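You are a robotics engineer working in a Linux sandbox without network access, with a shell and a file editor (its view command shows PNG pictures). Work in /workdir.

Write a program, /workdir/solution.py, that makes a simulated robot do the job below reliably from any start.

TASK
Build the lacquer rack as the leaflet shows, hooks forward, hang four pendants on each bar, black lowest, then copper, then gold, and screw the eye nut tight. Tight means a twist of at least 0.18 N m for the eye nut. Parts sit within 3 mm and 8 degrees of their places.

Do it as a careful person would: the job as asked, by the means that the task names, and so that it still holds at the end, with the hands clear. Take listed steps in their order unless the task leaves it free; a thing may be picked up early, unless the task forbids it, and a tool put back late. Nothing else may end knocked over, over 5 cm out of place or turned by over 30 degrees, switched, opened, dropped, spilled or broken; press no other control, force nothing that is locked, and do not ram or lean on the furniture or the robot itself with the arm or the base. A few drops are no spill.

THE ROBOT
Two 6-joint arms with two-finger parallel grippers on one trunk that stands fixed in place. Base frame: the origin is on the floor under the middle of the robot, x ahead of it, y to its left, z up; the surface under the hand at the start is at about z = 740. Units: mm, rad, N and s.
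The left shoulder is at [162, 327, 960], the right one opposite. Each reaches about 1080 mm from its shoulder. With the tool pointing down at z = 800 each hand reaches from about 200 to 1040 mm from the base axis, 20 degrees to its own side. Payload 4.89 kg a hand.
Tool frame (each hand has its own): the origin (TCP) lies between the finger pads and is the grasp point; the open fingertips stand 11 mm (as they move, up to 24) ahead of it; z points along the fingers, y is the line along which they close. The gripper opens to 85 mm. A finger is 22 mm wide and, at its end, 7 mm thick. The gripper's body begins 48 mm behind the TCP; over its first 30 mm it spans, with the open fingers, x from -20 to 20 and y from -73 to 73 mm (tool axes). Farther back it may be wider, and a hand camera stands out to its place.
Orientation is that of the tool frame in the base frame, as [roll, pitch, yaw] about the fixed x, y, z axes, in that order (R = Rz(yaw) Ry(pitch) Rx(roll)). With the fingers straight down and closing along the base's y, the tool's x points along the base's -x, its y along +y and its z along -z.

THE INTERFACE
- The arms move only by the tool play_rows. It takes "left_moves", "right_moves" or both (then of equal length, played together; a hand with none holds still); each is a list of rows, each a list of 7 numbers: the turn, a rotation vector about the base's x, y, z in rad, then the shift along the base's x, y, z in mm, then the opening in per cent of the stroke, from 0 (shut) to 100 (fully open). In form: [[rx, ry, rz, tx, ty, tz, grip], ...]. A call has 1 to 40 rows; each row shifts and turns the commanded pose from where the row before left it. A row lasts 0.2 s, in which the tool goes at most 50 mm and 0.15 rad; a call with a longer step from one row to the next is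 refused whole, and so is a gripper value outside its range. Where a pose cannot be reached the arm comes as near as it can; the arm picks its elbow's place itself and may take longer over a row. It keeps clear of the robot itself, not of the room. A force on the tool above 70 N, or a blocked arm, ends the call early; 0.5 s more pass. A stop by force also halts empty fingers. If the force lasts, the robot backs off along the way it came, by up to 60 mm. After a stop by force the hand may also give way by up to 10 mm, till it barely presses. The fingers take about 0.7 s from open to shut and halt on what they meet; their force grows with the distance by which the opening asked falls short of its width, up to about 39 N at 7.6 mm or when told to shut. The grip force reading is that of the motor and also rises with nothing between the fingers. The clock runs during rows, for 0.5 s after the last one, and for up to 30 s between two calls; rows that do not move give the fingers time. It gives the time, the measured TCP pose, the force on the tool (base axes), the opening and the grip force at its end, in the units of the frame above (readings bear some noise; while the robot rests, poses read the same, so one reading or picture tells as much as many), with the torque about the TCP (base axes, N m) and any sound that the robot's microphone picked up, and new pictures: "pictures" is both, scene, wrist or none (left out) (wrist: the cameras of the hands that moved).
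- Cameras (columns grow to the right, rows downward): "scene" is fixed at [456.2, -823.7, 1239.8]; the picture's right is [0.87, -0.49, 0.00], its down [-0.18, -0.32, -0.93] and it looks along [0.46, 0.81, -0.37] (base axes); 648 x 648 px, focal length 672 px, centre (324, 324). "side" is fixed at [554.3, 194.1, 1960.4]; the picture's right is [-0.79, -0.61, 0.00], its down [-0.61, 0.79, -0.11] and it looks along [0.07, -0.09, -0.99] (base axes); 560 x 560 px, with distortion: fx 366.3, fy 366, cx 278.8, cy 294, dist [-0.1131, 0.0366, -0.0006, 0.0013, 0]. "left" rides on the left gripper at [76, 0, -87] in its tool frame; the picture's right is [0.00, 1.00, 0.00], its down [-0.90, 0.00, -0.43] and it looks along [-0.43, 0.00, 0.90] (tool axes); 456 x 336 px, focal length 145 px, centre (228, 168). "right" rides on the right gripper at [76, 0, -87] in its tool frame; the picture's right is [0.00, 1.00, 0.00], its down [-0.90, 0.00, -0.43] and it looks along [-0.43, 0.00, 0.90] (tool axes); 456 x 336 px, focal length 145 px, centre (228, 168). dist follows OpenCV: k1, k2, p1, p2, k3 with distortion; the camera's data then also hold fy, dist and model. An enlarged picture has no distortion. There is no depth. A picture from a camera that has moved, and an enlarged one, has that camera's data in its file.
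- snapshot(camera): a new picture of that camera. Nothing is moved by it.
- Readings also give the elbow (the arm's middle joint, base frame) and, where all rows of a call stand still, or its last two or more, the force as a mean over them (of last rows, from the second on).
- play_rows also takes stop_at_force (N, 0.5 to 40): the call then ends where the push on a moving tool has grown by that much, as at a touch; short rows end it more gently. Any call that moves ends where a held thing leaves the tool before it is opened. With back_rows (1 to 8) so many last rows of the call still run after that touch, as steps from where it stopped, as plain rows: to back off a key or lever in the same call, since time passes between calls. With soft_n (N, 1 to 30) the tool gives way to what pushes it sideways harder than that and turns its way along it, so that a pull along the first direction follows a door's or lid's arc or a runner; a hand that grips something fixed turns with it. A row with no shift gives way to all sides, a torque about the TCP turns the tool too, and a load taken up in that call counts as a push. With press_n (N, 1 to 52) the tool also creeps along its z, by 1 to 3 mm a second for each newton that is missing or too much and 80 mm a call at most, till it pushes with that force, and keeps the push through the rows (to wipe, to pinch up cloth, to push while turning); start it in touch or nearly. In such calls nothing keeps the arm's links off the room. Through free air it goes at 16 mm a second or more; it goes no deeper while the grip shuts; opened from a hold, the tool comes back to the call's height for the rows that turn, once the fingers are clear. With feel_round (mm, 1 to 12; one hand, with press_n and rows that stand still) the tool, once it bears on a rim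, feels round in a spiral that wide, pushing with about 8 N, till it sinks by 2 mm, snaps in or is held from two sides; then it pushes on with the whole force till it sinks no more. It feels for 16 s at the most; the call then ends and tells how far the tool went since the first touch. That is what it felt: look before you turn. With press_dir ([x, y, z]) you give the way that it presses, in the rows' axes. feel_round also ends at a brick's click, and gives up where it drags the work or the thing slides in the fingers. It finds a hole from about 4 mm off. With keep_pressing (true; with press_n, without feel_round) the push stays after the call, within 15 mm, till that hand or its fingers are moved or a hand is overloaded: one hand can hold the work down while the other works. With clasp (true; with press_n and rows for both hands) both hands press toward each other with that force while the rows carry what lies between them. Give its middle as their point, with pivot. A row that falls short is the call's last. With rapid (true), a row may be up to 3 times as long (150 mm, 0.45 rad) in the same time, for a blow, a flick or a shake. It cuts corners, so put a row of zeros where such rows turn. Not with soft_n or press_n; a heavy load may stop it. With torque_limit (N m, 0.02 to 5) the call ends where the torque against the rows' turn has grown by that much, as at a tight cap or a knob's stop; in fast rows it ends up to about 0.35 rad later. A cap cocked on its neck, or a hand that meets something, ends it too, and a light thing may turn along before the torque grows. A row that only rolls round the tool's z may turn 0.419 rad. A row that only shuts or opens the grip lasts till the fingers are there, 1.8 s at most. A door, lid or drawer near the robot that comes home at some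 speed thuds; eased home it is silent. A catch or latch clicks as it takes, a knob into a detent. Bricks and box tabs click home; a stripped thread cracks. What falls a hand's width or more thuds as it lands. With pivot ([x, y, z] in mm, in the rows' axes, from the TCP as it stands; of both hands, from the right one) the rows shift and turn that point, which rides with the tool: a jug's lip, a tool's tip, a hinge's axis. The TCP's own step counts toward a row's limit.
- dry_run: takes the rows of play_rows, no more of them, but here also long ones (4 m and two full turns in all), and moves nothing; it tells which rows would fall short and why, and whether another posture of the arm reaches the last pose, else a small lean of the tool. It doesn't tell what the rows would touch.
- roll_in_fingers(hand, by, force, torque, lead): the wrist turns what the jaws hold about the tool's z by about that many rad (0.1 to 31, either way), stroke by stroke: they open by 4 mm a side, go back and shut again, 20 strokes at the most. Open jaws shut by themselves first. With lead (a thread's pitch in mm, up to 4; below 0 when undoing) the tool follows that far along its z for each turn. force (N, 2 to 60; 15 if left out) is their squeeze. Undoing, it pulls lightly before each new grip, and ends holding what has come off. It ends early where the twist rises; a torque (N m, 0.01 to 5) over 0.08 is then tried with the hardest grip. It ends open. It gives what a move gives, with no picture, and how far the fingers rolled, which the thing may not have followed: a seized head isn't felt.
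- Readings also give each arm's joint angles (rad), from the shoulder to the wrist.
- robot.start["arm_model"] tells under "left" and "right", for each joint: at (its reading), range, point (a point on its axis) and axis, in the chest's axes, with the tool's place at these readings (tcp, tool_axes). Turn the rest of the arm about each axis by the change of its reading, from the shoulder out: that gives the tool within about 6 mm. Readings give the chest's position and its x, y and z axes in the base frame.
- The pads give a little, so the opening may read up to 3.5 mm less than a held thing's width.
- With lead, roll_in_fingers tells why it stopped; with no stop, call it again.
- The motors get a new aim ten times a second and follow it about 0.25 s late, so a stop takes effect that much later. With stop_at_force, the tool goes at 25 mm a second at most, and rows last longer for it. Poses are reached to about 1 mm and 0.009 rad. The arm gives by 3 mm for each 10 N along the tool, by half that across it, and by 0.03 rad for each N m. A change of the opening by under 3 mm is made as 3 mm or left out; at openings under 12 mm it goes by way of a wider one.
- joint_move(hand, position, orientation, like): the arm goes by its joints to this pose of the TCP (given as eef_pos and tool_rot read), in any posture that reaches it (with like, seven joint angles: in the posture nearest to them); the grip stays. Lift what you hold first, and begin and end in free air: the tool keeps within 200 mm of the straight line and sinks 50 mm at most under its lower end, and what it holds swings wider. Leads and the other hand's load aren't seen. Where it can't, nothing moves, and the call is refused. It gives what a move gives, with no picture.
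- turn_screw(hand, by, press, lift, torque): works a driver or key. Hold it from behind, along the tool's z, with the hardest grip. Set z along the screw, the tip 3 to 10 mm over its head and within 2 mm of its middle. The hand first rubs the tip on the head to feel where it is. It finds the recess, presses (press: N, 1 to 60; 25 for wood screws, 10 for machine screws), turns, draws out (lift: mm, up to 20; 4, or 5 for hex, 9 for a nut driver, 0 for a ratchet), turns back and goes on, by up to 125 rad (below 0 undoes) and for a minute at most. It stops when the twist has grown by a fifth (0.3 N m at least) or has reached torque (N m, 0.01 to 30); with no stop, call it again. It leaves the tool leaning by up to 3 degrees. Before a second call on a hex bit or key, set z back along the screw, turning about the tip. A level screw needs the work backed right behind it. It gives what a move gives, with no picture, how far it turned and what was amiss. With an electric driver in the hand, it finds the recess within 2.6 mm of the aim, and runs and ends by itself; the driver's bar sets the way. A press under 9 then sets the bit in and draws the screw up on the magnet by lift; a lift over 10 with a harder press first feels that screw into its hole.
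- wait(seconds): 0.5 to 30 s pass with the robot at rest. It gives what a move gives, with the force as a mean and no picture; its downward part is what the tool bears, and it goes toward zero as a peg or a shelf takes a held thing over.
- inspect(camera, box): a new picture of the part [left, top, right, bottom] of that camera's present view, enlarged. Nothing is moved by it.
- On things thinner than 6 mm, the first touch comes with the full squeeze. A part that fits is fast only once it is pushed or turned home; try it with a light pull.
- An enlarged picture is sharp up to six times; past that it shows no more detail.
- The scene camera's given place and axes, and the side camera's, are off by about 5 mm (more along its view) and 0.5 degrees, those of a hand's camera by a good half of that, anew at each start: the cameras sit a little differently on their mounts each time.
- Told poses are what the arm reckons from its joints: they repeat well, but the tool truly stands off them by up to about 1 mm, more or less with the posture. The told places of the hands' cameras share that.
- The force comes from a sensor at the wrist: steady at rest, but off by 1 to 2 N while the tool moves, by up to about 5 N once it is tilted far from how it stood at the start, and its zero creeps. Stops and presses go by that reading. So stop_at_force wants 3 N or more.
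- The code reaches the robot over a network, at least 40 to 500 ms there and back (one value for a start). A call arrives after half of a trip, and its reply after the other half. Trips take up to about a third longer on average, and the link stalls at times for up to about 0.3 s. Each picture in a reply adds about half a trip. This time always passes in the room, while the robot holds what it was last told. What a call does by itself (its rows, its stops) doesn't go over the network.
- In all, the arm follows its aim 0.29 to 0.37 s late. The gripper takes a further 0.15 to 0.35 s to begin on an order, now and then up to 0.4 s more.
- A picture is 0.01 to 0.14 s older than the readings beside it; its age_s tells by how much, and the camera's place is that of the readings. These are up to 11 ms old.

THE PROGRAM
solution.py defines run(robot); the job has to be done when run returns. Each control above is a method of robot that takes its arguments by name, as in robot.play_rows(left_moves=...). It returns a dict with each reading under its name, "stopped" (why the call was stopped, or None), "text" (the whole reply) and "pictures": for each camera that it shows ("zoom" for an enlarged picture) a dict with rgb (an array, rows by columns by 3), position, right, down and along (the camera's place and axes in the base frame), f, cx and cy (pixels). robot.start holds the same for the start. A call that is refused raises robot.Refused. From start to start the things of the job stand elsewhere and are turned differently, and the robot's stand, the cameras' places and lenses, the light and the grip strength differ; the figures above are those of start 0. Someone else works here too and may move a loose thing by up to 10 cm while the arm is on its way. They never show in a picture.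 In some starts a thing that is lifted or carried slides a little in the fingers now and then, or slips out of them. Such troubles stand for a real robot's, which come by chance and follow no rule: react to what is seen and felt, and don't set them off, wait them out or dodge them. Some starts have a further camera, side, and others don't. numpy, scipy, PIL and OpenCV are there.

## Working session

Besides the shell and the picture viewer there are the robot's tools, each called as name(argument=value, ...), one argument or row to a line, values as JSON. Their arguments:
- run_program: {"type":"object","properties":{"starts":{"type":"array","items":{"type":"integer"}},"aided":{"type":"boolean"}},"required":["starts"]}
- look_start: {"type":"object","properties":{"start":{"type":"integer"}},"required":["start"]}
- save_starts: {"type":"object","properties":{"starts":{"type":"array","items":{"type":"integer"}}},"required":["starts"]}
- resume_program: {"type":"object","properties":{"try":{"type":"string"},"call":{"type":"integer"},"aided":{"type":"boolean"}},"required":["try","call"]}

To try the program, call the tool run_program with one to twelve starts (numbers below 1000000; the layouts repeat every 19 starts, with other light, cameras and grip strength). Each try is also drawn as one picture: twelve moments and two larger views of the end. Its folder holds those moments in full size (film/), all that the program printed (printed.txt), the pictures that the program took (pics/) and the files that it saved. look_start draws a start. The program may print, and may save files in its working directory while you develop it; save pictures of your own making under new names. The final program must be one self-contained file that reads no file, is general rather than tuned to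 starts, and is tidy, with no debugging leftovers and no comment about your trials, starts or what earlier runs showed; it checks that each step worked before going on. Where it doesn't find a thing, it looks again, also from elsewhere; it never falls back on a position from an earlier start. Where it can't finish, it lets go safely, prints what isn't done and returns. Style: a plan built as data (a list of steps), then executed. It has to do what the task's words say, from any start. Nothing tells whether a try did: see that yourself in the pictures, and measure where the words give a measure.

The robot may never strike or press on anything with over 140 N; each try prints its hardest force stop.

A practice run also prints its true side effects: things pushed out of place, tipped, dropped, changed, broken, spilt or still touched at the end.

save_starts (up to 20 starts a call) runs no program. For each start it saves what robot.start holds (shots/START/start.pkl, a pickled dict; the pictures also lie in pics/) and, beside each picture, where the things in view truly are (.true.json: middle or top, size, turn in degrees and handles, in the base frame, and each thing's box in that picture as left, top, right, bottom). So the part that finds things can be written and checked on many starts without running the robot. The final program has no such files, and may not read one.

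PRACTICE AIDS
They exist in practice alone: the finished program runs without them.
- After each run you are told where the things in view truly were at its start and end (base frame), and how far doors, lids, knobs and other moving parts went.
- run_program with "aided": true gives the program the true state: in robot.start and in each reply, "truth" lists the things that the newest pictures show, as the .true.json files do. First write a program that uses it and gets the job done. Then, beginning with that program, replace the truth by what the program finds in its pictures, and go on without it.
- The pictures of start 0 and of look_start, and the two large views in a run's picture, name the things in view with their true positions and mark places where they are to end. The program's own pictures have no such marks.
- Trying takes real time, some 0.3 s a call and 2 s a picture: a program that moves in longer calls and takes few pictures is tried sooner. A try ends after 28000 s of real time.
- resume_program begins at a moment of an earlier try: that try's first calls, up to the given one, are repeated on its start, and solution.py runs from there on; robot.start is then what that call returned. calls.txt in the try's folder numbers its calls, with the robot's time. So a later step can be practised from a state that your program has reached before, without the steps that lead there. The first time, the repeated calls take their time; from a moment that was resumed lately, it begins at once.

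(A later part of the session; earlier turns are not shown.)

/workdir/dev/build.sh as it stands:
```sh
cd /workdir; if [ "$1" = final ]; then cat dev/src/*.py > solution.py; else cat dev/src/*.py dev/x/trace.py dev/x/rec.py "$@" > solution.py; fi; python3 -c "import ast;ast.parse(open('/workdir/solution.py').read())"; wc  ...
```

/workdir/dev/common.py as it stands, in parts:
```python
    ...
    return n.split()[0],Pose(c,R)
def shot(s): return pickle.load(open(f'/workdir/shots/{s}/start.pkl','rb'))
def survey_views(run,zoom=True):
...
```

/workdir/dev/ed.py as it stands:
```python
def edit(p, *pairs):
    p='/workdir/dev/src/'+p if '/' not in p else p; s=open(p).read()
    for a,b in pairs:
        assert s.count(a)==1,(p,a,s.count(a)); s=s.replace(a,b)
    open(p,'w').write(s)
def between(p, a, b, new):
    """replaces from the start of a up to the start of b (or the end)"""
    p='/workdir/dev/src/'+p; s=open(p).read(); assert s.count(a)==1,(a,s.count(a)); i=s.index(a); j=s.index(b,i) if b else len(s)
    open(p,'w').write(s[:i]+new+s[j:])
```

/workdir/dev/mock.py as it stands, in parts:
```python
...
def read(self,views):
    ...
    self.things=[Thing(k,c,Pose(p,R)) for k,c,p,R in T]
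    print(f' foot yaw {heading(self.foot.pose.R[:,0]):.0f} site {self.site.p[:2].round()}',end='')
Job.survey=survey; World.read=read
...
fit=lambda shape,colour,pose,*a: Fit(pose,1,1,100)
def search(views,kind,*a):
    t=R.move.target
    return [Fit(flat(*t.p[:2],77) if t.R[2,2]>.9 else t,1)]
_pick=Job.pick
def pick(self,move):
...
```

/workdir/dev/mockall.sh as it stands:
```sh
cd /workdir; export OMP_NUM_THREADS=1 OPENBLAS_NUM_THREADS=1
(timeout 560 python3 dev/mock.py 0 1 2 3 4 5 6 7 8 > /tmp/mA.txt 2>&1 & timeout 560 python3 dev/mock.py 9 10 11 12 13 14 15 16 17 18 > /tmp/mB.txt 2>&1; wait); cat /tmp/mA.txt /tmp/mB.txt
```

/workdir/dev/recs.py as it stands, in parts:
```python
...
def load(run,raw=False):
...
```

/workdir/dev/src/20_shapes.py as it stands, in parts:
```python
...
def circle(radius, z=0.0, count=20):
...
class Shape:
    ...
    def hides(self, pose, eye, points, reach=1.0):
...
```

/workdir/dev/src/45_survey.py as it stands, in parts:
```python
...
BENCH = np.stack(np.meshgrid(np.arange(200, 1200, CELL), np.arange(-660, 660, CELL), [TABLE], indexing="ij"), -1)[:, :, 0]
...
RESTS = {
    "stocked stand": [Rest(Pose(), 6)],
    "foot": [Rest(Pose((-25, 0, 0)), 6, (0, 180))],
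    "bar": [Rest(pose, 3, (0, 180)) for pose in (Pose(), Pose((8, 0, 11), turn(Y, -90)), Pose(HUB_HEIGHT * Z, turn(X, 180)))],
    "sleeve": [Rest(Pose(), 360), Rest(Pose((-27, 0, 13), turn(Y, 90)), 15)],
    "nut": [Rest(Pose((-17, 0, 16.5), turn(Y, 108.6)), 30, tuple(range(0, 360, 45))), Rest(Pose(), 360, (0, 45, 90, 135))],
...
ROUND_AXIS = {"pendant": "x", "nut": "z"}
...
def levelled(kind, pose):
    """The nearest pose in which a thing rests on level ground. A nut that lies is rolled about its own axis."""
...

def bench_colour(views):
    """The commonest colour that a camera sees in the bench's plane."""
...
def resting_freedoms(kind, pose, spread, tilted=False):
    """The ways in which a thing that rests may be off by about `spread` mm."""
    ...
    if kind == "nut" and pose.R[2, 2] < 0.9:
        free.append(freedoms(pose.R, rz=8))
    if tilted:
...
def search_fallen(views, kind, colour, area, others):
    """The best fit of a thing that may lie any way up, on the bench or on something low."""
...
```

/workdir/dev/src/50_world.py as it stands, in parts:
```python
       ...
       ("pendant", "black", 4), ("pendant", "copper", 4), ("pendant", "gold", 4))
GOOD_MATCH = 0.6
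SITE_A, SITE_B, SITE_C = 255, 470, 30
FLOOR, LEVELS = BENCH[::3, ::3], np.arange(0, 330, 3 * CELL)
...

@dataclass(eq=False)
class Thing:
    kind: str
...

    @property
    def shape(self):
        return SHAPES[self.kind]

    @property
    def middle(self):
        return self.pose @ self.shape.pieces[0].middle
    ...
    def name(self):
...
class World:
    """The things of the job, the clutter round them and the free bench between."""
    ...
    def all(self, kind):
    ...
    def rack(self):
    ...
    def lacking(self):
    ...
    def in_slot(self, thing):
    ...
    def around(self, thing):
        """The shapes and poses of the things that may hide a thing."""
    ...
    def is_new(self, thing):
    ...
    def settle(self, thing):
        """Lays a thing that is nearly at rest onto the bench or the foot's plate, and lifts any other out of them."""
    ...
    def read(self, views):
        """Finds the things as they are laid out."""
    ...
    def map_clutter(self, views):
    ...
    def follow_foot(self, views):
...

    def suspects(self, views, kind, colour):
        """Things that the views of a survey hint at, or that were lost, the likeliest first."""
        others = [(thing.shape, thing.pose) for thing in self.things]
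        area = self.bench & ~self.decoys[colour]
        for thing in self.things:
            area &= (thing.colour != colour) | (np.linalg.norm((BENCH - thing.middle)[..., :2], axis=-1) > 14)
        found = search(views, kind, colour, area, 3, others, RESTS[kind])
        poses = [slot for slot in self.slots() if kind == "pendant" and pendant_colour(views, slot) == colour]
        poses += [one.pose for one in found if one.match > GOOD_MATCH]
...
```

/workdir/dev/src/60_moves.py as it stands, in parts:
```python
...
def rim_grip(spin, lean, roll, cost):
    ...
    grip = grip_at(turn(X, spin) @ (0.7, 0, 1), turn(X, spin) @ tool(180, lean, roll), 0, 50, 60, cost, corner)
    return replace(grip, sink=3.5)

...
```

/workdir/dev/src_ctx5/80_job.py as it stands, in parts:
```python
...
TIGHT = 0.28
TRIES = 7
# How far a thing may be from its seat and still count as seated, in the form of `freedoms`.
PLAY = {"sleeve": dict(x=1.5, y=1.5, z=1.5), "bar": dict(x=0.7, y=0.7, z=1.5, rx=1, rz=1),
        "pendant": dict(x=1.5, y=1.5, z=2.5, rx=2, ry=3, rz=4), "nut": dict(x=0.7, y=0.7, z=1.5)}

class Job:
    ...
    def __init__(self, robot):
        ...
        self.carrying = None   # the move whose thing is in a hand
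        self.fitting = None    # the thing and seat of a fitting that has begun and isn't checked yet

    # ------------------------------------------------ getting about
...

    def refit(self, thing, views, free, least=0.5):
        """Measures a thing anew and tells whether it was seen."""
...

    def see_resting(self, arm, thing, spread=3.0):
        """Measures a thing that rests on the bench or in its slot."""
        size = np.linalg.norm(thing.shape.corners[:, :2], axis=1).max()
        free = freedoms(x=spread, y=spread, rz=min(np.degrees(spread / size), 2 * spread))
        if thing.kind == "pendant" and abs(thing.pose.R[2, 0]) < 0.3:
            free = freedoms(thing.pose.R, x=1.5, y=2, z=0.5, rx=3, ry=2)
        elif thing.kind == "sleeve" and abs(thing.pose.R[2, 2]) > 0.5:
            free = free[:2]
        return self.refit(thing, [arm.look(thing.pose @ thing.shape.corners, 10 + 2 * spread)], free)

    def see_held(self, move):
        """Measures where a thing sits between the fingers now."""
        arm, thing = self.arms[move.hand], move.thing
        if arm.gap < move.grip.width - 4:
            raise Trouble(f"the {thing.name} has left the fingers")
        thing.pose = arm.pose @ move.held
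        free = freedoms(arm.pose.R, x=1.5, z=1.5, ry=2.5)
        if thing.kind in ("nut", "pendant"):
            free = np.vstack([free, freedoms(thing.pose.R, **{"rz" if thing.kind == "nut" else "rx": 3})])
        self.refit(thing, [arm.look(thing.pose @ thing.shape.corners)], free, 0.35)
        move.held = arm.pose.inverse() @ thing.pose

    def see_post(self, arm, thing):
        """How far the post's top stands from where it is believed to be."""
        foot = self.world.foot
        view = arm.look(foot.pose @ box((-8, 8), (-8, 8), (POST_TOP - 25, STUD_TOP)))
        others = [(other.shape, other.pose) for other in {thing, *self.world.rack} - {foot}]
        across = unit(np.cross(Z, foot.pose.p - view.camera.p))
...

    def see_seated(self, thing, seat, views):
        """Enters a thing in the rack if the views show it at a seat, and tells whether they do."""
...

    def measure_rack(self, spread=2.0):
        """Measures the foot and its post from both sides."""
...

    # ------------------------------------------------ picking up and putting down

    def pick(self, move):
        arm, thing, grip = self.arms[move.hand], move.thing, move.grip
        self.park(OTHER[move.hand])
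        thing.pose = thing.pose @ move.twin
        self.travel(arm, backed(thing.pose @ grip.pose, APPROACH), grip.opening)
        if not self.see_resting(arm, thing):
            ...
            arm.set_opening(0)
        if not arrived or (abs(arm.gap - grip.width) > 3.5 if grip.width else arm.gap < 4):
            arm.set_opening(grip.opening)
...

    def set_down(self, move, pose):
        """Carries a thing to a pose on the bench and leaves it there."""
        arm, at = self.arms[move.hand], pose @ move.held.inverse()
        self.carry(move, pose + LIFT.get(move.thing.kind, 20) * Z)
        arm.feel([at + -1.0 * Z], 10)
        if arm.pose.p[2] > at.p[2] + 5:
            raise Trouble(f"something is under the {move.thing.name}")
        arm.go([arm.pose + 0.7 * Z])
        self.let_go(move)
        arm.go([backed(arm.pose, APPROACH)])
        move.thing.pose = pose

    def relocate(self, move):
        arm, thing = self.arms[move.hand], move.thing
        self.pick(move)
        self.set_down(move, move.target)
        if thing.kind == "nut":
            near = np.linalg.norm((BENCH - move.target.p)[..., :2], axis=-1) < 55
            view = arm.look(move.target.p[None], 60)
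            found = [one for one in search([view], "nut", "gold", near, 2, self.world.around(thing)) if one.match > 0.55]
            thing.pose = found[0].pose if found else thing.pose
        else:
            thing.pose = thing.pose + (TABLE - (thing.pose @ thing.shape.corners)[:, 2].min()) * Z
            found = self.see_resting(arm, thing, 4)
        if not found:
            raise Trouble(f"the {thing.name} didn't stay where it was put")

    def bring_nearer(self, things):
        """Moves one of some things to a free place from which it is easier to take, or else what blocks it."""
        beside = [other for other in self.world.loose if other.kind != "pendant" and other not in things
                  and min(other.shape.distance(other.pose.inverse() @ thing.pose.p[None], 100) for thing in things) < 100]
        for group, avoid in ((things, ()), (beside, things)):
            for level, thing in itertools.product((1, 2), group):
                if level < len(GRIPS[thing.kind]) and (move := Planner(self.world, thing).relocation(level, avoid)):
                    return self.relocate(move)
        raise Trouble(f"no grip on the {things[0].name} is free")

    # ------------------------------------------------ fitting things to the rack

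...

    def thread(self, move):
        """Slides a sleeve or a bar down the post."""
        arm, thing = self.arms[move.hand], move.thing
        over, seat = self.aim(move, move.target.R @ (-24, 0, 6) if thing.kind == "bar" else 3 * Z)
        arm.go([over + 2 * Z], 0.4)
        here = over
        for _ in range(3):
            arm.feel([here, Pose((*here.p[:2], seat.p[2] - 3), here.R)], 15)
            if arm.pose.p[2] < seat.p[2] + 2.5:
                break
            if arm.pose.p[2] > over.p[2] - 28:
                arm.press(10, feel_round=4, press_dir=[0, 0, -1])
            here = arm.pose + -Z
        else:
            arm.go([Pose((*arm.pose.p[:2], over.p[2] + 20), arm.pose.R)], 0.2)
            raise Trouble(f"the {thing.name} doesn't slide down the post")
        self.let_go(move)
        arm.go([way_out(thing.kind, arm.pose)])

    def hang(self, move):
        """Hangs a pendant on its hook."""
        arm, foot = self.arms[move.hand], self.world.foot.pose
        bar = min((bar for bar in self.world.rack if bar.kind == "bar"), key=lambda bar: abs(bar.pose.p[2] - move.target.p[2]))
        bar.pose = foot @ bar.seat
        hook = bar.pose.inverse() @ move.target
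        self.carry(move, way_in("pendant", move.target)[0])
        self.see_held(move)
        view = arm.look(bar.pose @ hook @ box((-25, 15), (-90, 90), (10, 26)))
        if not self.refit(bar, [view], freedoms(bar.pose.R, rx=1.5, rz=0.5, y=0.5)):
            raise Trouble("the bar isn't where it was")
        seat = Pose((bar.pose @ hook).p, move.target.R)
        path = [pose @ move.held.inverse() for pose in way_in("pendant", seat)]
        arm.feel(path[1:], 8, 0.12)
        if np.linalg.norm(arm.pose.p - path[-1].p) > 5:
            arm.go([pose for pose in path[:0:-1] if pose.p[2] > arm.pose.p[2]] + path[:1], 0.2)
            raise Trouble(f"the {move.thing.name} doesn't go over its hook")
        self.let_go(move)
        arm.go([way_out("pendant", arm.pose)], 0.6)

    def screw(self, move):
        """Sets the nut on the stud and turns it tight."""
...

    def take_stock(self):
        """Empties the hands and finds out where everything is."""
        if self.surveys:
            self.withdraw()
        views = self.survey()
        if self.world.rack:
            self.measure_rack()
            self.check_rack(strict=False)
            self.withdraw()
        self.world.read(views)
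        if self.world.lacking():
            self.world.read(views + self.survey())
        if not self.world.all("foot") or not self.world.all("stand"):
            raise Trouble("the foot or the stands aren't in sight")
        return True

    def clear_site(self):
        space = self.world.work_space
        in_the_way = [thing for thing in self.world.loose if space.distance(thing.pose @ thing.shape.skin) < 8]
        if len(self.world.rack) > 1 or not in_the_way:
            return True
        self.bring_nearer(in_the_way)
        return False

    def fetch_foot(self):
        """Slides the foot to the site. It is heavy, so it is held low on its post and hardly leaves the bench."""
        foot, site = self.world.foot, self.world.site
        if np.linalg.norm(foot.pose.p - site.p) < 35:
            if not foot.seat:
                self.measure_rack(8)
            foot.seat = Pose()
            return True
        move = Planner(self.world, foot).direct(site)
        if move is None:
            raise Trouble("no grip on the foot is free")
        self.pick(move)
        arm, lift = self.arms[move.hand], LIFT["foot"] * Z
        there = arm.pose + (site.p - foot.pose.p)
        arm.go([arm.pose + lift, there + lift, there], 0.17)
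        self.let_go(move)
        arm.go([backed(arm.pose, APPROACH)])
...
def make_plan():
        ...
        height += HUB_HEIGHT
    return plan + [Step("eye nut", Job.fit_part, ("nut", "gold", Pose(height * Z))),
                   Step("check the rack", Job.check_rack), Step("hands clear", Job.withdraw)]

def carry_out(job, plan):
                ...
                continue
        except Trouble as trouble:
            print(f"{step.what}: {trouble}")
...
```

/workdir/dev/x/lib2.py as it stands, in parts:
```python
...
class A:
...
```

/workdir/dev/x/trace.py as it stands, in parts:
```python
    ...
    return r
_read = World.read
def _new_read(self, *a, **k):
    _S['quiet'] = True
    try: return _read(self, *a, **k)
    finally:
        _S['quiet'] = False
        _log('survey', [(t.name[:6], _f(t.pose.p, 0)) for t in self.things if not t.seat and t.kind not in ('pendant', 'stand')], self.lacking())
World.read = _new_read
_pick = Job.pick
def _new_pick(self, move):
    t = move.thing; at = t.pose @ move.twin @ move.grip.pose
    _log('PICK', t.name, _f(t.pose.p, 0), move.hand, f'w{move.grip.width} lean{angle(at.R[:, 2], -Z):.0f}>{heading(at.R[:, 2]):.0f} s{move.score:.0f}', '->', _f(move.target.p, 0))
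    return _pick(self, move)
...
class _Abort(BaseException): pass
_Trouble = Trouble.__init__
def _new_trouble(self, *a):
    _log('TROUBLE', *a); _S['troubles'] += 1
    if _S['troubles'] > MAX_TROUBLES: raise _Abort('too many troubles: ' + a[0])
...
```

```bash
cd /workdir && cat > /tmp/e2.py <<'EOF'
exec(open('/workdir/dev/ed.py').read())
edit('45_survey.py',('free.append(freedoms(pose.R, rz=8))','free.append(freedoms(pose.R, rz=10))'))
edit('50_world.py',('''    def suspects(self, views, kind, colour):
        """Things that the views of a survey hint at, or that were lost, the likeliest first."""
        others = [(thing.shape, thing.pose) for thing in self.things]
        area = self.bench & ~self.decoys[colour]
        for thing in self.things:
            area &= (thing.colour != colour) | (np.linalg.norm((BENCH - thing.middle)[..., :2], axis=-1) > 14)
        found = search(views, kind, colour, area, 3, others, RESTS[kind])
''','''    def unexplained(self, colour):
        """The bench without the places that are known to have a colour."""
        known = [within(thing.middle, 14) for thing in self.things if thing.colour == colour]
        return self.bench & ~np.any([self.decoys[colour], *known], 0)

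    def suspects(self, views, kind, colour):
        """Things that the views of a survey hint at, or that were lost, the likeliest first."""
        others = [(thing.shape, thing.pose) for thing in self.things]
        found = search(views, kind, colour, self.unexplained(colour), 3, others, RESTS[kind])
'''))
edit('45_survey.py',('''def bench_colour(views):''','''def within(place, radius):
    """The part of the bench round a place."""
    return np.linalg.norm((BENCH - place)[..., :2], axis=-1) < radius


def bench_colour(views):'''))
J='80_job.py'
edit(J,('TRIES = 7','TRIES = 12'),
('"nut": dict(x=0.7, y=0.7, z=1.5)}','"nut": dict(x=0.7, y=0.7, z=3)}'),
('''        self.fitting = None    # the thing and seat of a fitting that has begun and isn't checked yet
''','''        self.begun = {}        # kind and colour for each seat to which a thing has been taken
        self.tight = False
'''))
between(J,'    def refit(self','    def see_post(','''    def see_resting(self, arm, thing, spread=3.0):
        """Measures a thing that rests on the bench or in its slot, and tells whether it is there."""
        free = resting_freedoms(thing.kind, thing.pose, spread)
        if self.world.in_slot(thing):
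            free = freedoms(thing.pose.R, x=1.5, y=2, z=0.5, rx=3, ry=2)
        view = arm.look(thing.pose @ thing.shape.corners, 10 + 2 * spread)
        found = fit(thing.shape, thing.colour, thing.pose, [view], free, self.world.around(thing))
        if found.match >= FAIR_MATCH:
            thing.pose = levelled("nut", found.pose) if thing.kind == "nut" else found.pose
        return found.match >= FAIR_MATCH

    def see_held(self, move):
        """Measures where a thing sits between the fingers now; it may have slid."""
        arm, thing = self.arms[move.hand], move.thing
        if not self.holds(move):
            raise Trouble(f"the {thing.name} has left the fingers")
        thing.pose = arm.pose @ move.held
        free = freedoms(arm.pose.R, x=1.5, z=1.5, ry=2.5)
        if thing.kind in ROUND_AXIS:
            free = np.vstack([free, freedoms(thing.pose.R, **{"r" + ROUND_AXIS[thing.kind]: 3})])
        views = [arm.look(thing.pose @ thing.shape.corners, 16)]
        firm, slid = (fit(thing.shape, thing.colour, thing.pose, views, free * scale, self.world.around(thing)) for scale in (1, 3))
        found = slid if slid.match > firm.match + 0.06 else firm
        if found.match >= POOR_MATCH:
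            thing.pose, move.held = found.pose, arm.pose.inverse() @ found.pose

''')
between(J,'    def see_seated(','    def measure_rack(','''    def see_seated(self, thing, seat, views, least):
        """Enters a thing in the rack if the views show it at a seat, and takes it off if they show it gone."""
        pose = self.world.foot.pose @ seat
        fitter = functools.partial(best_spin, views, "nut", "gold", pose) if thing.kind == "nut" else \\
            functools.partial(fit, thing.shape, thing.colour, pose, views)
        thing.pose = pose
        found = fitter(freedoms(pose.R, **PLAY[thing.kind]), self.world.around(thing))
        thing.sure = found.match >= least or bool(thing.seat) and found.count < 40
        thing.pose, thing.seat = (found.pose, seat) if thing.sure else (pose, None)
        return thing.sure

    def examine(self, suspect):
        """Looks closely round a suspect from three sides, and enters the thing as it lies if it is there."""
        world, place = self.world, vec(*suspect.middle[:2], TABLE + 22)
        others, choices = world.around(suspect), {hand: [] for hand in HANDS}
        for hand in HANDS:
            space = Space(world, hand, home(OTHER[hand]))
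            for yaw, lean, distance in itertools.product(range(-150, 151, 30), (0, 15, 35), (110, 180)):
                pose = backed(Pose(place, tool(yaw, lean)), distance)
                if space.room(pose, STROKE) >= TRAVEL_ROOM:
                    eye = (pose @ NOMINAL_MOUNT).p
                    hidden = np.any([shape.hides(at, eye, place + circle(15, count=6)) for shape, at in others] + [[False] * 6], 0)
                    choices[hand].append((60 * hidden.mean() + lean / 3 + distance / 8 + abs(yaw) / 20, eye - place, pose))
        hand = max(HANDS, key=lambda hand: sum(cost < 45 for cost, *_ in choices[hand]) + 0.01 * len(choices[hand]))
        arm, views = self.arms[hand], []
        self.park(OTHER[hand])
        for _ in range(3 if choices[hand] else 0):
            rays = [view.camera.p - place for view in views]
            *_, pose = min(choices[hand], key=lambda choice: choice[0] - min([45] + [angle(choice[1], ray) for ray in rays]))
            self.travel(arm, pose, STROKE)
            views.append(arm.look(np.vstack([place + circle(85), suspect.pose @ suspect.shape.corners])))
        kind, colour = suspect.kind, suspect.colour
        found = [best_spin(views, kind, colour, suspect.pose, resting_freedoms(kind, suspect.pose, 2.0, True), others),
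                 search_fallen(views, kind, colour, world.unexplained(colour) & within(place, 120), others)]
        for one in sorted(found, key=lambda one: -one.score):
            if one.match >= FAIR_MATCH and world.is_new(thing := Thing(kind, colour, one.pose)):
                world.settle(thing)
                world.things.append(thing)
                return True
        return False

''')
edit('50_world.py',('GOOD_MATCH = 0.6\n','GOOD_MATCH, FAIR_MATCH, POOR_MATCH = 0.6, 0.5, 0.35\n'))
edit(J,('''        thing.pose = thing.pose @ move.twin
''','''        thing.pose, thing.sure = thing.pose @ move.twin, False
'''),
('''        if not arrived or (abs(arm.gap - grip.width) > 3.5 if grip.width else arm.gap < 4):''','''        if not arrived or not self.holds(move):'''),
('''    def pick(self, move):''','''    def holds(self, move):
        gap, width = self.arms[move.hand].gap, move.grip.width
        return abs(gap - width) < 3.5 if width else gap > 4

    def pick(self, move):'''))
between(J,'    def set_down(','    # ------------------------------------------------ fitting','''    def set_down(self, move, pose):
        """Carries a thing to a pose on the bench or in a slot, and leaves it there."""
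        arm, at = self.arms[move.hand], pose @ move.held.inverse()
        self.carry(move, pose + LIFT.get(move.thing.kind, 20) * Z)
        arm.feel([at + -(1.0 + move.grip.sink) * Z], 10)
        if arm.pose.p[2] > at.p[2] + 8:
            arm.press(8, feel_round=4, press_dir=[0, 0, -1])
        arm.go([arm.pose + 0.7 * Z])
        self.let_go(move)
        arm.go([backed(arm.pose, APPROACH)])

    def relocate(self, move):
        arm, thing = self.arms[move.hand], move.thing
        self.pick(move)
        self.set_down(move, move.target)
        thing.pose = move.target
        self.world.settle(thing)
        thing.sure = thing.kind != "nut" and self.see_resting(arm, thing, 4)
        if not thing.sure:
            self.world.things.remove(thing)
            if not self.examine(thing):
                raise Trouble(f"the {thing.name} didn't stay where it was put")

    def bring_nearer(self, things):
        """Moves one of some things, or else what blocks it, to a free place where it is easier to take, if that can be done."""
        beside = [other for other in self.world.loose if not self.world.in_slot(other) and other not in things
                  and min(other.shape.distance(other.pose.inverse() @ thing.middle[None], 100) for thing in things) < 100]
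        for group, avoid in ((things, ()), (beside, things)):
            for level, thing in itertools.product((1, 2), group):
                if level < len(GRIPS[thing.kind]) and (move := Planner(self.world, thing).relocation(level, avoid)):
                    self.relocate(move)
                    return True
        return False

''')
between(J,'    def thread(self','    def take_stock(','''    def thread(self, move):
        """Slides a sleeve or a bar down the post, or else takes it up again and tells so."""
        arm, thing = self.arms[move.hand], move.thing
        over, seat = self.aim(move, move.target.R @ (-24, 0, 6) if thing.kind == "bar" else 3 * Z)
        arm.go([over + 2 * Z], 0.4)
        here = over
        for _ in range(3):
            arm.feel([here, Pose((*here.p[:2], seat.p[2] - 3), here.R)], 15)
            if arm.pose.p[2] < min(seat.p[2] + 9, over.p[2] - 24):
                self.let_go(move)
                arm.go([way_out(thing.kind, arm.pose)])
                return True
            if arm.pose.p[2] > over.p[2] - 28:
                arm.press(10, feel_round=4, press_dir=[0, 0, -1])
            here = arm.pose + -Z
        arm.go([Pose((*arm.pose.p[:2], over.p[2] + 20), arm.pose.R)], 0.2)
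        return False

    def hang(self, move):
        """Hangs a pendant on its hook, or else backs off and tells so."""
        arm, foot = self.arms[move.hand], self.world.foot.pose
        bar = min((bar for bar in self.world.rack if bar.kind == "bar"), key=lambda bar: abs(bar.pose.p[2] - move.target.p[2]))
        bar.pose = foot @ bar.seat
        hook = bar.pose.inverse() @ move.target
        self.carry(move, way_in("pendant", move.target)[0])
        self.see_held(move)
        view = arm.look(bar.pose @ hook @ box((-25, 15), (-90, 90), (10, 26)))
        found = fit(bar.shape, bar.colour, bar.pose, [view], freedoms(bar.pose.R, rx=1.5, rz=0.5, y=0.5), self.world.around(bar))
        if found.match >= FAIR_MATCH:
            bar.pose = found.pose
        path = [pose @ move.held.inverse() for pose in way_in("pendant", Pose((bar.pose @ hook).p, move.target.R))]
        arm.feel(path[1:], 8, 0.12)
        if np.linalg.norm(arm.pose.p - path[-1].p) > 5:
            arm.go([pose for pose in path[:0:-1] if pose.p[2] > arm.pose.p[2]] + path[:1], 0.2)
            return False
        self.let_go(move)
        arm.go([way_out("pendant", arm.pose)], 0.6)
        return True

    def screw(self, move):
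        """Sets the nut on the stud and turns it down, or else takes it up again and tells so."""
        arm = self.arms[move.hand]
        over, _ = self.aim(move, 4 * Z - 16 * (move.target @ move.held.inverse()).R[:, 0])
        arm.go([over + -2 * Z], 0.3)
        arm.press(8, feel_round=4)
        if arm.pose.p[2] > over.p[2] - 7:
            arm.go([over + 10 * Z], 0.3)
            return False
        self.wind(move)
        return True

    def wind(self, move):
        """Turns the nut till the twist rises, and lets it go."""
        arm, self.carrying = self.arms[move.hand], None
        for _ in range(8):
            if stopped := arm.call("roll_in_fingers", hand=move.hand, by=31, lead=1, torque=TIGHT, force=20):
                break
        self.let_go(move)
        self.tight = "twist" in (stopped or "") and move.thing.pose.p[2] < move.target.p[2] + 3
        arm.go([backed(arm.pose, APPROACH)])

    # ------------------------------------------------ steps

    def withdraw(self):
        """Puts back what a hand still holds, and takes both hands to where they wait."""
        if move := self.carrying:
            self.arms[move.hand].set_opening(0)
            if self.holds(move) and move.thing.kind != "foot":
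                with contextlib.suppress(Trouble):
                    self.set_down(move, move.origin)
            if self.carrying:
                self.let_go(move)
        for hand in HANDS:
            self.park(hand)
        return True

''')
between(J,'    def take_stock(','@dataclass(eq=False)\nclass Step','''    def take_stock(self):
        """Empties the hands and finds out where everything is."""
        world = self.world
        if self.surveys:
            self.withdraw()
        views = self.survey()
        if world.is_read:
            world.follow_foot(views)
            if world.rack:
                self.measure_rack(3)
                self.see_rack()
            world.review(views)
            world.map_clutter(views)
        else:
            world.read(views)
            if world.lacking():
                views += self.survey()
                world.read(views)
            if not world.is_read:
                raise Trouble("the foot or the stands aren't in sight")
        for part in world.lacking():
            for suspect in world.suspects(views, *part):
                if part in world.lacking() and self.examine(suspect):
                    world.map_clutter(views)
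        return True

    def clear_site(self):
        space = self.world.work_space
        in_the_way = [thing for thing in self.world.loose if space.distance(thing.pose @ thing.shape.skin) < 8]
        return not (in_the_way and self.bring_nearer(in_the_way))

    def fetch_foot(self):
        """Slides the foot to the site. It is heavy, so it is held low on its post and hardly leaves the bench."""
        foot, site = self.world.foot, self.world.site
        if np.linalg.norm(foot.pose.p - site.p) < 35:
            if not foot.seat:
                self.measure_rack(8)
            foot.seat, foot.sure = Pose(), True
            return True
        move = Planner(self.world, foot).direct(site)
        if move is None:
            raise Trouble("no grip on the foot is free")
        self.pick(move)
        arm, lift = self.arms[move.hand], LIFT["foot"] * Z
        there = arm.pose + (site.p - foot.pose.p)
        if stopped := arm.play(arm.rows([arm.pose + lift, there + lift], 0.17)):
            raise Trouble(f"the foot doesn't come along: {stopped}")
        arm.feel([Pose((*arm.pose.p[:2], there.p[2]), arm.pose.R)], 20)
        self.let_go(move)
        foot.pose = Pose((*foot.pose.p[:2], TABLE), site.R)
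        arm.go([backed(arm.pose, APPROACH)])
        return False

    def lay_out(self):
        """Brings the parts nearer that an arm couldn't reach past the growing rack."""
        far = [thing for thing in self.world.loose if thing.kind in ("bar", "nut")
               and not Planner(self.world, thing).handy(thing.pose)]
        return not (far and self.bring_nearer(sorted(far, key=lambda thing: thing.pose.p[0])))

    def fit_part(self, kind, colour, seat):
        if any(thing.seat is seat for thing in self.world.things):
            return True
        loose = [thing for thing in self.world.loose if (thing.kind, thing.colour) == (kind, colour)]
        if not loose:
            raise Trouble(f"no loose {kind} is in sight")
        moves = [move for thing in loose if (move := Planner(self.world, thing).direct(self.world.foot.pose @ seat))]
        if not moves:
            if not self.bring_nearer(sorted(loose, key=lambda thing: thing.pose.p[0])):
                raise Trouble(f"no grip on the {loose[0].name} is free")
            return False
        move = max(moves, key=lambda move: move.score)
        thing, fitter = move.thing, {"sleeve": self.thread, "bar": self.thread, "pendant": self.hang, "nut": self.screw}[kind]
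        self.pick(move)
        self.begun[seat] = kind, colour
        if not any(fitter(move) for _ in range(3)):
            raise Trouble(f"the {thing.name} doesn't go on")
        if self.tight:
            thing.seat, thing.sure = seat, True
        elif not self.see_seated(thing, seat, [self.arms[move.hand].look(move.target @ thing.shape.corners, 18)], POOR_MATCH):
            raise Trouble(f"the {thing.name} isn't seen in its place")
        return True

    def tighten(self):
        """Takes the nut on the stud again if it hasn't come tight yet."""
        if self.tight:
            return True
        nut = next(thing for thing in self.world.rack if thing.kind == "nut")
        picks = Planner(self.world, nut).best_picks(GRIPS["nut"][0])
        if not picks:
            raise Trouble("no grip on the nut is free")
        move = replace(picks[0], target=self.world.foot.pose @ nut.seat)
        self.pick(move)
        self.wind(move)
        if not self.tight:
            raise Trouble("the nut hasn't come tight")
        return True

    def check_rack(self):
        if gone := self.see_rack():
            raise Trouble(f"not seen on the rack: {', '.join(gone)}")
        return True


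''')
edit(J,('''    # ------------------------------------------------ picking up and putting down
''','''    def see_rack(self):
        """Looks at the seats where a thing may have come off, or on unchecked, and names what isn't there."""
        gone, views = [], self.view_rack() if self.begun else []
        for seat, (kind, colour) in self.begun.items():
            known = next((thing for thing in self.world.rack if thing.seat is seat), None)
            if not known or kind == "pendant" or kind == "nut" and not self.tight:
                thing = known or Thing(kind, colour, seat)
                if not self.see_seated(thing, seat, views, FAIR_MATCH):
                    gone.append(thing.name)
                elif not known:
                    self.world.things.append(thing)
        return gone

    # ------------------------------------------------ picking up and putting down
'''),
('''    return plan + [Step("eye nut", Job.fit_part, ("nut", "gold", Pose(height * Z))),
''','''    return plan + [Step("eye nut", Job.fit_part, ("nut", "gold", Pose(height * Z))), Step("tighten the nut", Job.tighten),
'''),
('except Trouble as trouble:','except (Trouble, ValueError, LookupError) as trouble:'))
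edit('50_world.py',('''    @property
    def foot(self):''','''    @property
    def is_read(self):
        return len(self.all("foot")) == 1 and len(self.all("stand")) == 2

    @property
    def foot(self):'''))
edit('60_moves.py',('return replace(grip, sink=3.5)','return replace(grip, sink=6.0)'))
EOF
python3 /tmp/e2.py && bash dev/build.sh && cat > /tmp/e3.py <<'EOF'
exec(open('/workdir/dev/ed.py').read())
edit('/workdir/dev/mock.py',
('''def search(views,kind,*a):
    t=R.move.target
    return [Fit(flat(*t.p[:2],77) if t.R[2,2]>.9 else t,1)]
''','''def examine(self,thing):
    t=R.move.target
    thing.pose=flat(*t.p[:2],77) if t.R[2,2]>.9 and thing.kind=='nut' else t
    self.world.things.append(thing); return True
Job.examine=examine
best_spin=lambda views,kind,colour,pose,*a: Fit(pose,1,1,100)
'''),
('''    print(f' foot yaw''','''    self.read_once=True
    print(f' foot yaw'''))
EOF
python3 /tmp/e3.py; export OMP_NUM_THREADS=1 OPENBLAS_NUM_THREADS=1; (python3 dev/mkworld.py 0 1 2 3 4 5 6 7 8 9 > /tmp/a.txt 2>&1 & python3 dev/mkworld.py 10 11 12 13 14 15 16 17 18 > /tmp/b.txt 2>&1; wait); cat /tmp/a.txt /tmp/b.txt
```

```text
2014 solution.py
0 [] 13141 12s; 1 [] 16597 12s; 2 [] 19047 11s; 3 [] 18246 11s; 4 [] 14530 12s; 5 [] 17276 12s; 6 [] 15081 11s; 7 [] 17112 12s; 8 [] 18018 12s; 9 [] 19518 10s; 10 [] 18172 11s; 11 [] 15417 12s; 12 [] 17148 12s; 13 [] 18532 12s; 14 [] 13387 11s; 15 [] 19343 11s; 16 [] 18538 12s; 17 [] 14851 12s; 18 [] 17092 11s; 
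```

```bash
cd /workdir && cp -r dev/src dev/src_ctx7a && bash dev/mockall.sh | cut -c1-300
```

```text
0: foot yaw 174 site [619. -20.]The rack is built.
   [236 calls, sim 955 s, cpu 27 s]
1: foot yaw -176 site [ 570. -120.]TROUBLE no grip on the nut is free rack 19
   [200 calls, sim 663 s, cpu 29 s]
2: foot yaw -150 site [ 496. -120.]The rack is built.
   [212 calls, sim 914 s, cpu 33 s]
3: foot yaw -16 site [ 511. -120.]The rack is built.
   [205 calls, sim 929 s, cpu 33 s]
4: foot yaw 175 site [569.  30.]The rack is built.
   [205 calls, sim 894 s, cpu 23 s]
5: foot yaw 180 site [520.  30.]The rack is built.
   [202 calls, sim 892 s, cpu 27 s]
6: foot yaw -24 site [533.  80.]The rack is built.
   [206 calls, sim 921 s, cpu 25 s]
7: foot yaw -179 site [500. -66.]The rack is built.
   [215 calls, sim 916 s, cpu 44 s]
8: foot yaw -163 site [499. -19.]The rack is built.
   [212 calls, sim 899 s, cpu 51 s]
9: foot yaw 71 site [480. -70.]The rack is built.
   [201 calls, sim 893 s, cpu 27 s]
10: foot yaw -180 site [ 568. -120.]The rack is built.
   [197 calls, sim 872 s, cpu 29 s]
11: foot yaw -176 site [570. -21.]The rack is built.
   [205 calls, sim 885 s, cpu 23 s]
12: foot yaw -15 site [481.  31.]The rack is built.
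   [202 calls, sim 910 s, cpu 28 s]
13: foot yaw -178 site [ 570. -120.]The rack is built.
   [223 calls, sim 935 s, cpu 30 s]
14: foot yaw -164 site [619. -21.]The rack is built.
   [212 calls, sim 902 s, cpu 20 s]
15: foot yaw 178 site [521. -70.]The rack is built.
   [209 calls, sim 894 s, cpu 27 s]
16: foot yaw 175 site [500. -20.]The rack is built.
   [205 calls, sim 890 s, cpu 40 s]
17: foot yaw -176 site [569.  80.]The rack is built.
   [206 calls, sim 899 s, cpu 53 s]
18: foot yaw -174 site [520.  30.]The rack is built.
   [203 calls, sim 875 s, cpu 38 s]
```

```bash
cd /workdir && diff -rq dev/src dev/src_ctx7a; wc -l dev/src/*.py | tail -1
cat dev/recs.py dev/call.py dev/pic.py dev/montage.py
```

```text
 1936 total
import pickle,cv2,numpy as np,sys,glob
sys.path.insert(0,'/workdir/dev')
from montage import montage
def unpack(r):
    if isinstance(r,dict) and r.get('pictures'):
        r=dict(r,pictures={k:dict(p,rgb=cv2.imdecode(np.frombuffer(p['rgb'],'u1'),1)) for k,p in r['pictures'].items()})
    return r
def load(run,raw=False):
    f=open(f'/workdir/runs/{run}/rec.pkl','rb'); out=[]
    while True:
        try: n,kw,r=pickle.load(f)
        except (EOFError,pickle.UnpicklingError): return out
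        out.append((n,kw,r if raw else unpack(r)))
def pics(run):
    st={}; out=[]
    for i,(n,kw,r) in enumerate(load(run)):
        if isinstance(r,str): continue
        st.update({k:v for k,v in r.items() if k!='pictures'})
        for k,p in (r.get('pictures') or {}).items(): out.append(dict(p,cam=kw.get('camera',k) if k=='zoom' else k,zoom=k=='zoom',state=dict(st),call=i))
    return out
def source(*nums):
    return ''.join(open(f).read() for f in sorted(glob.glob('/workdir/dev/src/*.py')) if not nums or int(f.split('/')[-1][:2])<=nums[0])
if __name__=='__main__':
    P=pics(sys.argv[1]); idx=eval('list('+sys.argv[2]+')',dict(P=P,Z=[i for i,p in enumerate(P) if p['zoom']]))
    montage([P[i]['rgb'] for i in idx],'/workdir/dev/v/m1.png',int(sys.argv[3]),int(sys.argv[4]) if len(sys.argv)>4 else None,[f"{i} c{P[i]['call']} {P[i]['cam']}" for i in idx])
"""python3 dev/call.py RUN N...: shows calls"""
exec(open('/workdir/dev/common.py').read())
L=[c for c in recs.load(sys.argv[1],raw=True) if not isinstance(c[2],str)]
for n in map(int,sys.argv[2:]):
    name,kw,r=L[n]; print('--',n,name,{k:v for k,v in kw.items() if 'moves' not in k})
    for h in HANDS:
        if h+'_moves' in kw:
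            for k,g in itertools.groupby(np.round(kw[h+'_moves'],2).tolist(),key=lambda r:tuple(np.round(r[3:6]))): g=list(g); print('   ',h,len(g),'x',g[0])
    hs=[h for h in HANDS if h+'_moves' in kw or kw.get('hand')==h]
    print('   ',[l for l in r['text'].split('\n') if l and not l.startswith(('chest',*[OTHER[h] for h in hs if len(hs)==1])) and 'elbow' not in l and 'joint' not in l and '_rot' not in l])
"""python3 dev/pic.py RUN cols size call..."""
exec(open('/workdir/dev/common.py').read())
L=[c for c in recs.load(sys.argv[1],raw=True) if not isinstance(c[2],str)]
N=list(map(int,sys.argv[4:])); ims=[list(recs.unpack(L[n][2])['pictures'].values())[0]['rgb'] for n in N]
montage(ims,'/workdir/dev/v/m1.png',int(sys.argv[2]),int(sys.argv[3]) or None,list(map(str,N)))
import sys, numpy as np
from PIL import Image, ImageDraw
def montage(files, out, cols=3, size=None, labels=None):
    ims=[Image.open(f).convert('RGB') if isinstance(f,str) else Image.fromarray(f) for f in files]
    if size: ims=[i.resize((size,int(i.height*size/i.width)),Image.LANCZOS) for i in ims]
    w=max(i.width for i in ims); h=max(i.height for i in ims)
    rows=(len(ims)+cols-1)//cols
    M=Image.new('RGB',(w*cols,h*rows))
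    for k,i in enumerate(ims):
        M.paste(i,((k%cols)*w,(k//cols)*h))
        l=labels[k] if labels else (files[k][-32:] if isinstance(files[k],str) else str(k))
        ImageDraw.Draw(M).text(((k%cols)*w+3,(k//cols)*h+3),l,fill=(255,255,0))
    M.save(out)
if __name__=='__main__':
    montage(sys.argv[4:],sys.argv[1],int(sys.argv[2]),int(sys.argv[3]) or None)
```

```bash
cd /workdir && cat > dev/x/fault.py <<'EOF'


# ---- dev harness: opens the fingers in the middle of chosen carries. _FAULTS = {key: [(kind, nth, share)...]}
_carry, _go, _counts, _seen_moves = Job.carry, Arm.go, collections.Counter(), []
def _new_carry(self, move, pose):
    if move not in _seen_moves:
        _seen_moves.append(move); _counts[move.thing.kind] += 1
        key = int(round(sum(self.arms['left'].robot.start['left_eef_pos'][:2]) * 10))
        for kind, nth, share in _FAULTS.get(key, ()):
            if (kind, nth) == (move.thing.kind, _counts[kind]): _S['drop'] = share, move.grip.opening
    return _carry(self, move, pose)
def _new_go(self, poses, pace=1.0):
    if drop := _S.pop('drop', None):
        rows = self.rows(poses, pace); k = min(int(len(rows) * drop[0]), len(rows) - 1); self.opening = drop[1]
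        rows = rows[:k] + [r[:6] + self.row()[6:] for r in (rows[k:] + [self.row()] * 4)[:4]]
        self.play(rows); _S['troubles'] -= 1
        raise Trouble('INJECTED drop')
    return _go(self, poses, pace)
Job.carry, Arm.go = _new_carry, _new_go
EOF
cat > dev/faults.py <<'EOF'
"""python3 dev/faults.py "{start: [(kind, nth, share)]}" [last step] -> /tmp/faults.py"""
import sys,pickle
F=eval(sys.argv[1]); K={int(round(sum(pickle.load(open(f'/workdir/shots/{s}/start.pkl','rb'))['left_eef_pos'][:2])*10)):f for s,f in F.items()}
assert len(K)==len(F)
t=f'\n_FAULTS = {K}\n'
if len(sys.argv)>2: t+=f'''_make = make_plan
def make_plan():
    p = _make(); return p[:[s.what for s in p].index({sys.argv[2]!r}) + 1] + p[-2:]
'''
open('/tmp/faults.py','w').write(open('/workdir/dev/x/fault.py').read()+t)
EOF
cat > /tmp/e4.py <<'EOF'
exec(open('/workdir/dev/ed.py').read())
edit('/workdir/dev/x/trace.py',
('''_read = World.read
def _new_read(self, *a, **k):
    _S['quiet'] = True
    try: return _read(self, *a, **k)
    finally:
        _S['quiet'] = False
        _log('survey', [(t.name[:6], _f(t.pose.p, 0)) for t in self.things if not t.seat and t.kind not in ('pendant', 'stand')], self.lacking())
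World.read = _new_read
''','''def _hush(owner, name, tell):
    old = getattr(owner, name) if owner else globals()[name]
    def new(*a, **k):
        was, _S['quiet'] = _S['quiet'], True
        try: r = old(*a, **k)
        finally: _S['quiet'] = was
        if not was: _log(name, tell(r, *a))
        return r
    setattr(owner, name, new) if owner else globals().update({name: new})
def _tell(t): return f"{t.name[:6]}{_f(t.middle, 0)}up{_f(t.pose.R[2], 2)}"
def _fitted(r): return f"m{r.match:.2f} n{r.count} at {_f(r.pose.p)} up{_f(r.pose.R[2], 2)}"
_hush(World, 'read', lambda r, w, *a: (' '.join(t.name[:6] + _f(t.pose.p[:2], 0) for t in w.things if t.kind not in ('pendant', 'stand')), w.lacking()))
_hush(World, 'review', lambda r, w, *a: w.lacking())
_hush(World, 'follow_foot', lambda r, w, *a: _f(w.foot.pose.p))
_hush(World, 'suspects', lambda r, w, *a: ' '.join(map(_tell, r)))
_hush(None, 'search_fallen', lambda r, *a: _fitted(r))
_hush(None, 'best_spin', lambda r, *a: _fitted(r))
_examine = Job.examine
def _new_examine(self, suspect):
    _log('EXAMINE', _tell(suspect)); r = _examine(self, suspect); _log('  ->', _tell(self.world.things[-1]) if r else 'nothing'); return r
Job.examine = _new_examine
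_carry_out = carry_out
def carry_out(job, plan):
    import traceback
    def guard(action):
        def guarded(*a):
            try: return action(*a)
            except Trouble: raise
            except Exception:
                _log('CRASH', traceback.format_exc()); Trouble('crash'); raise
        return guarded
    for step in plan: step.action = guard(step.action)
    return _carry_out(job, plan)
'''),
('''_Trouble = Trouble.__init__
''',''),
('''    _log('TROUBLE', *a); _S['troubles'] += 1''','''    _log('TROUBLE', a[0][:150]); _S['troubles'] += 1'''))
edit('/workdir/dev/x/trace.py',("""'->', _f(move.target.p, 0))""","""'->', _f(move.target.p, 0), 'up', _f(move.target.R[2], 2))"""))
EOF
python3 /tmp/e4.py
python3 dev/faults.py "{3:[('sleeve',1,.5),('pendant',1,.5)], 4:[('bar',1,.6),('pendant',1,.95)], 5:[('sleeve',1,.95),('pendant',2,.7)], 6:[('pendant',1,.3),('pendant',3,.8)], 9:[('bar',1,.95),('pendant',4,.95)], 10:[('sleeve',1,.3),('bar',1,.3),('pendant',2,.15)], 11:[('nut',1,.5),('pendant',1,.6)], 12:[('bar',1,.8),('pendant',3,.5)]}" "black pendant 4" && bash dev/build.sh /tmp/faults.py
```

```text
2062 solution.py
```

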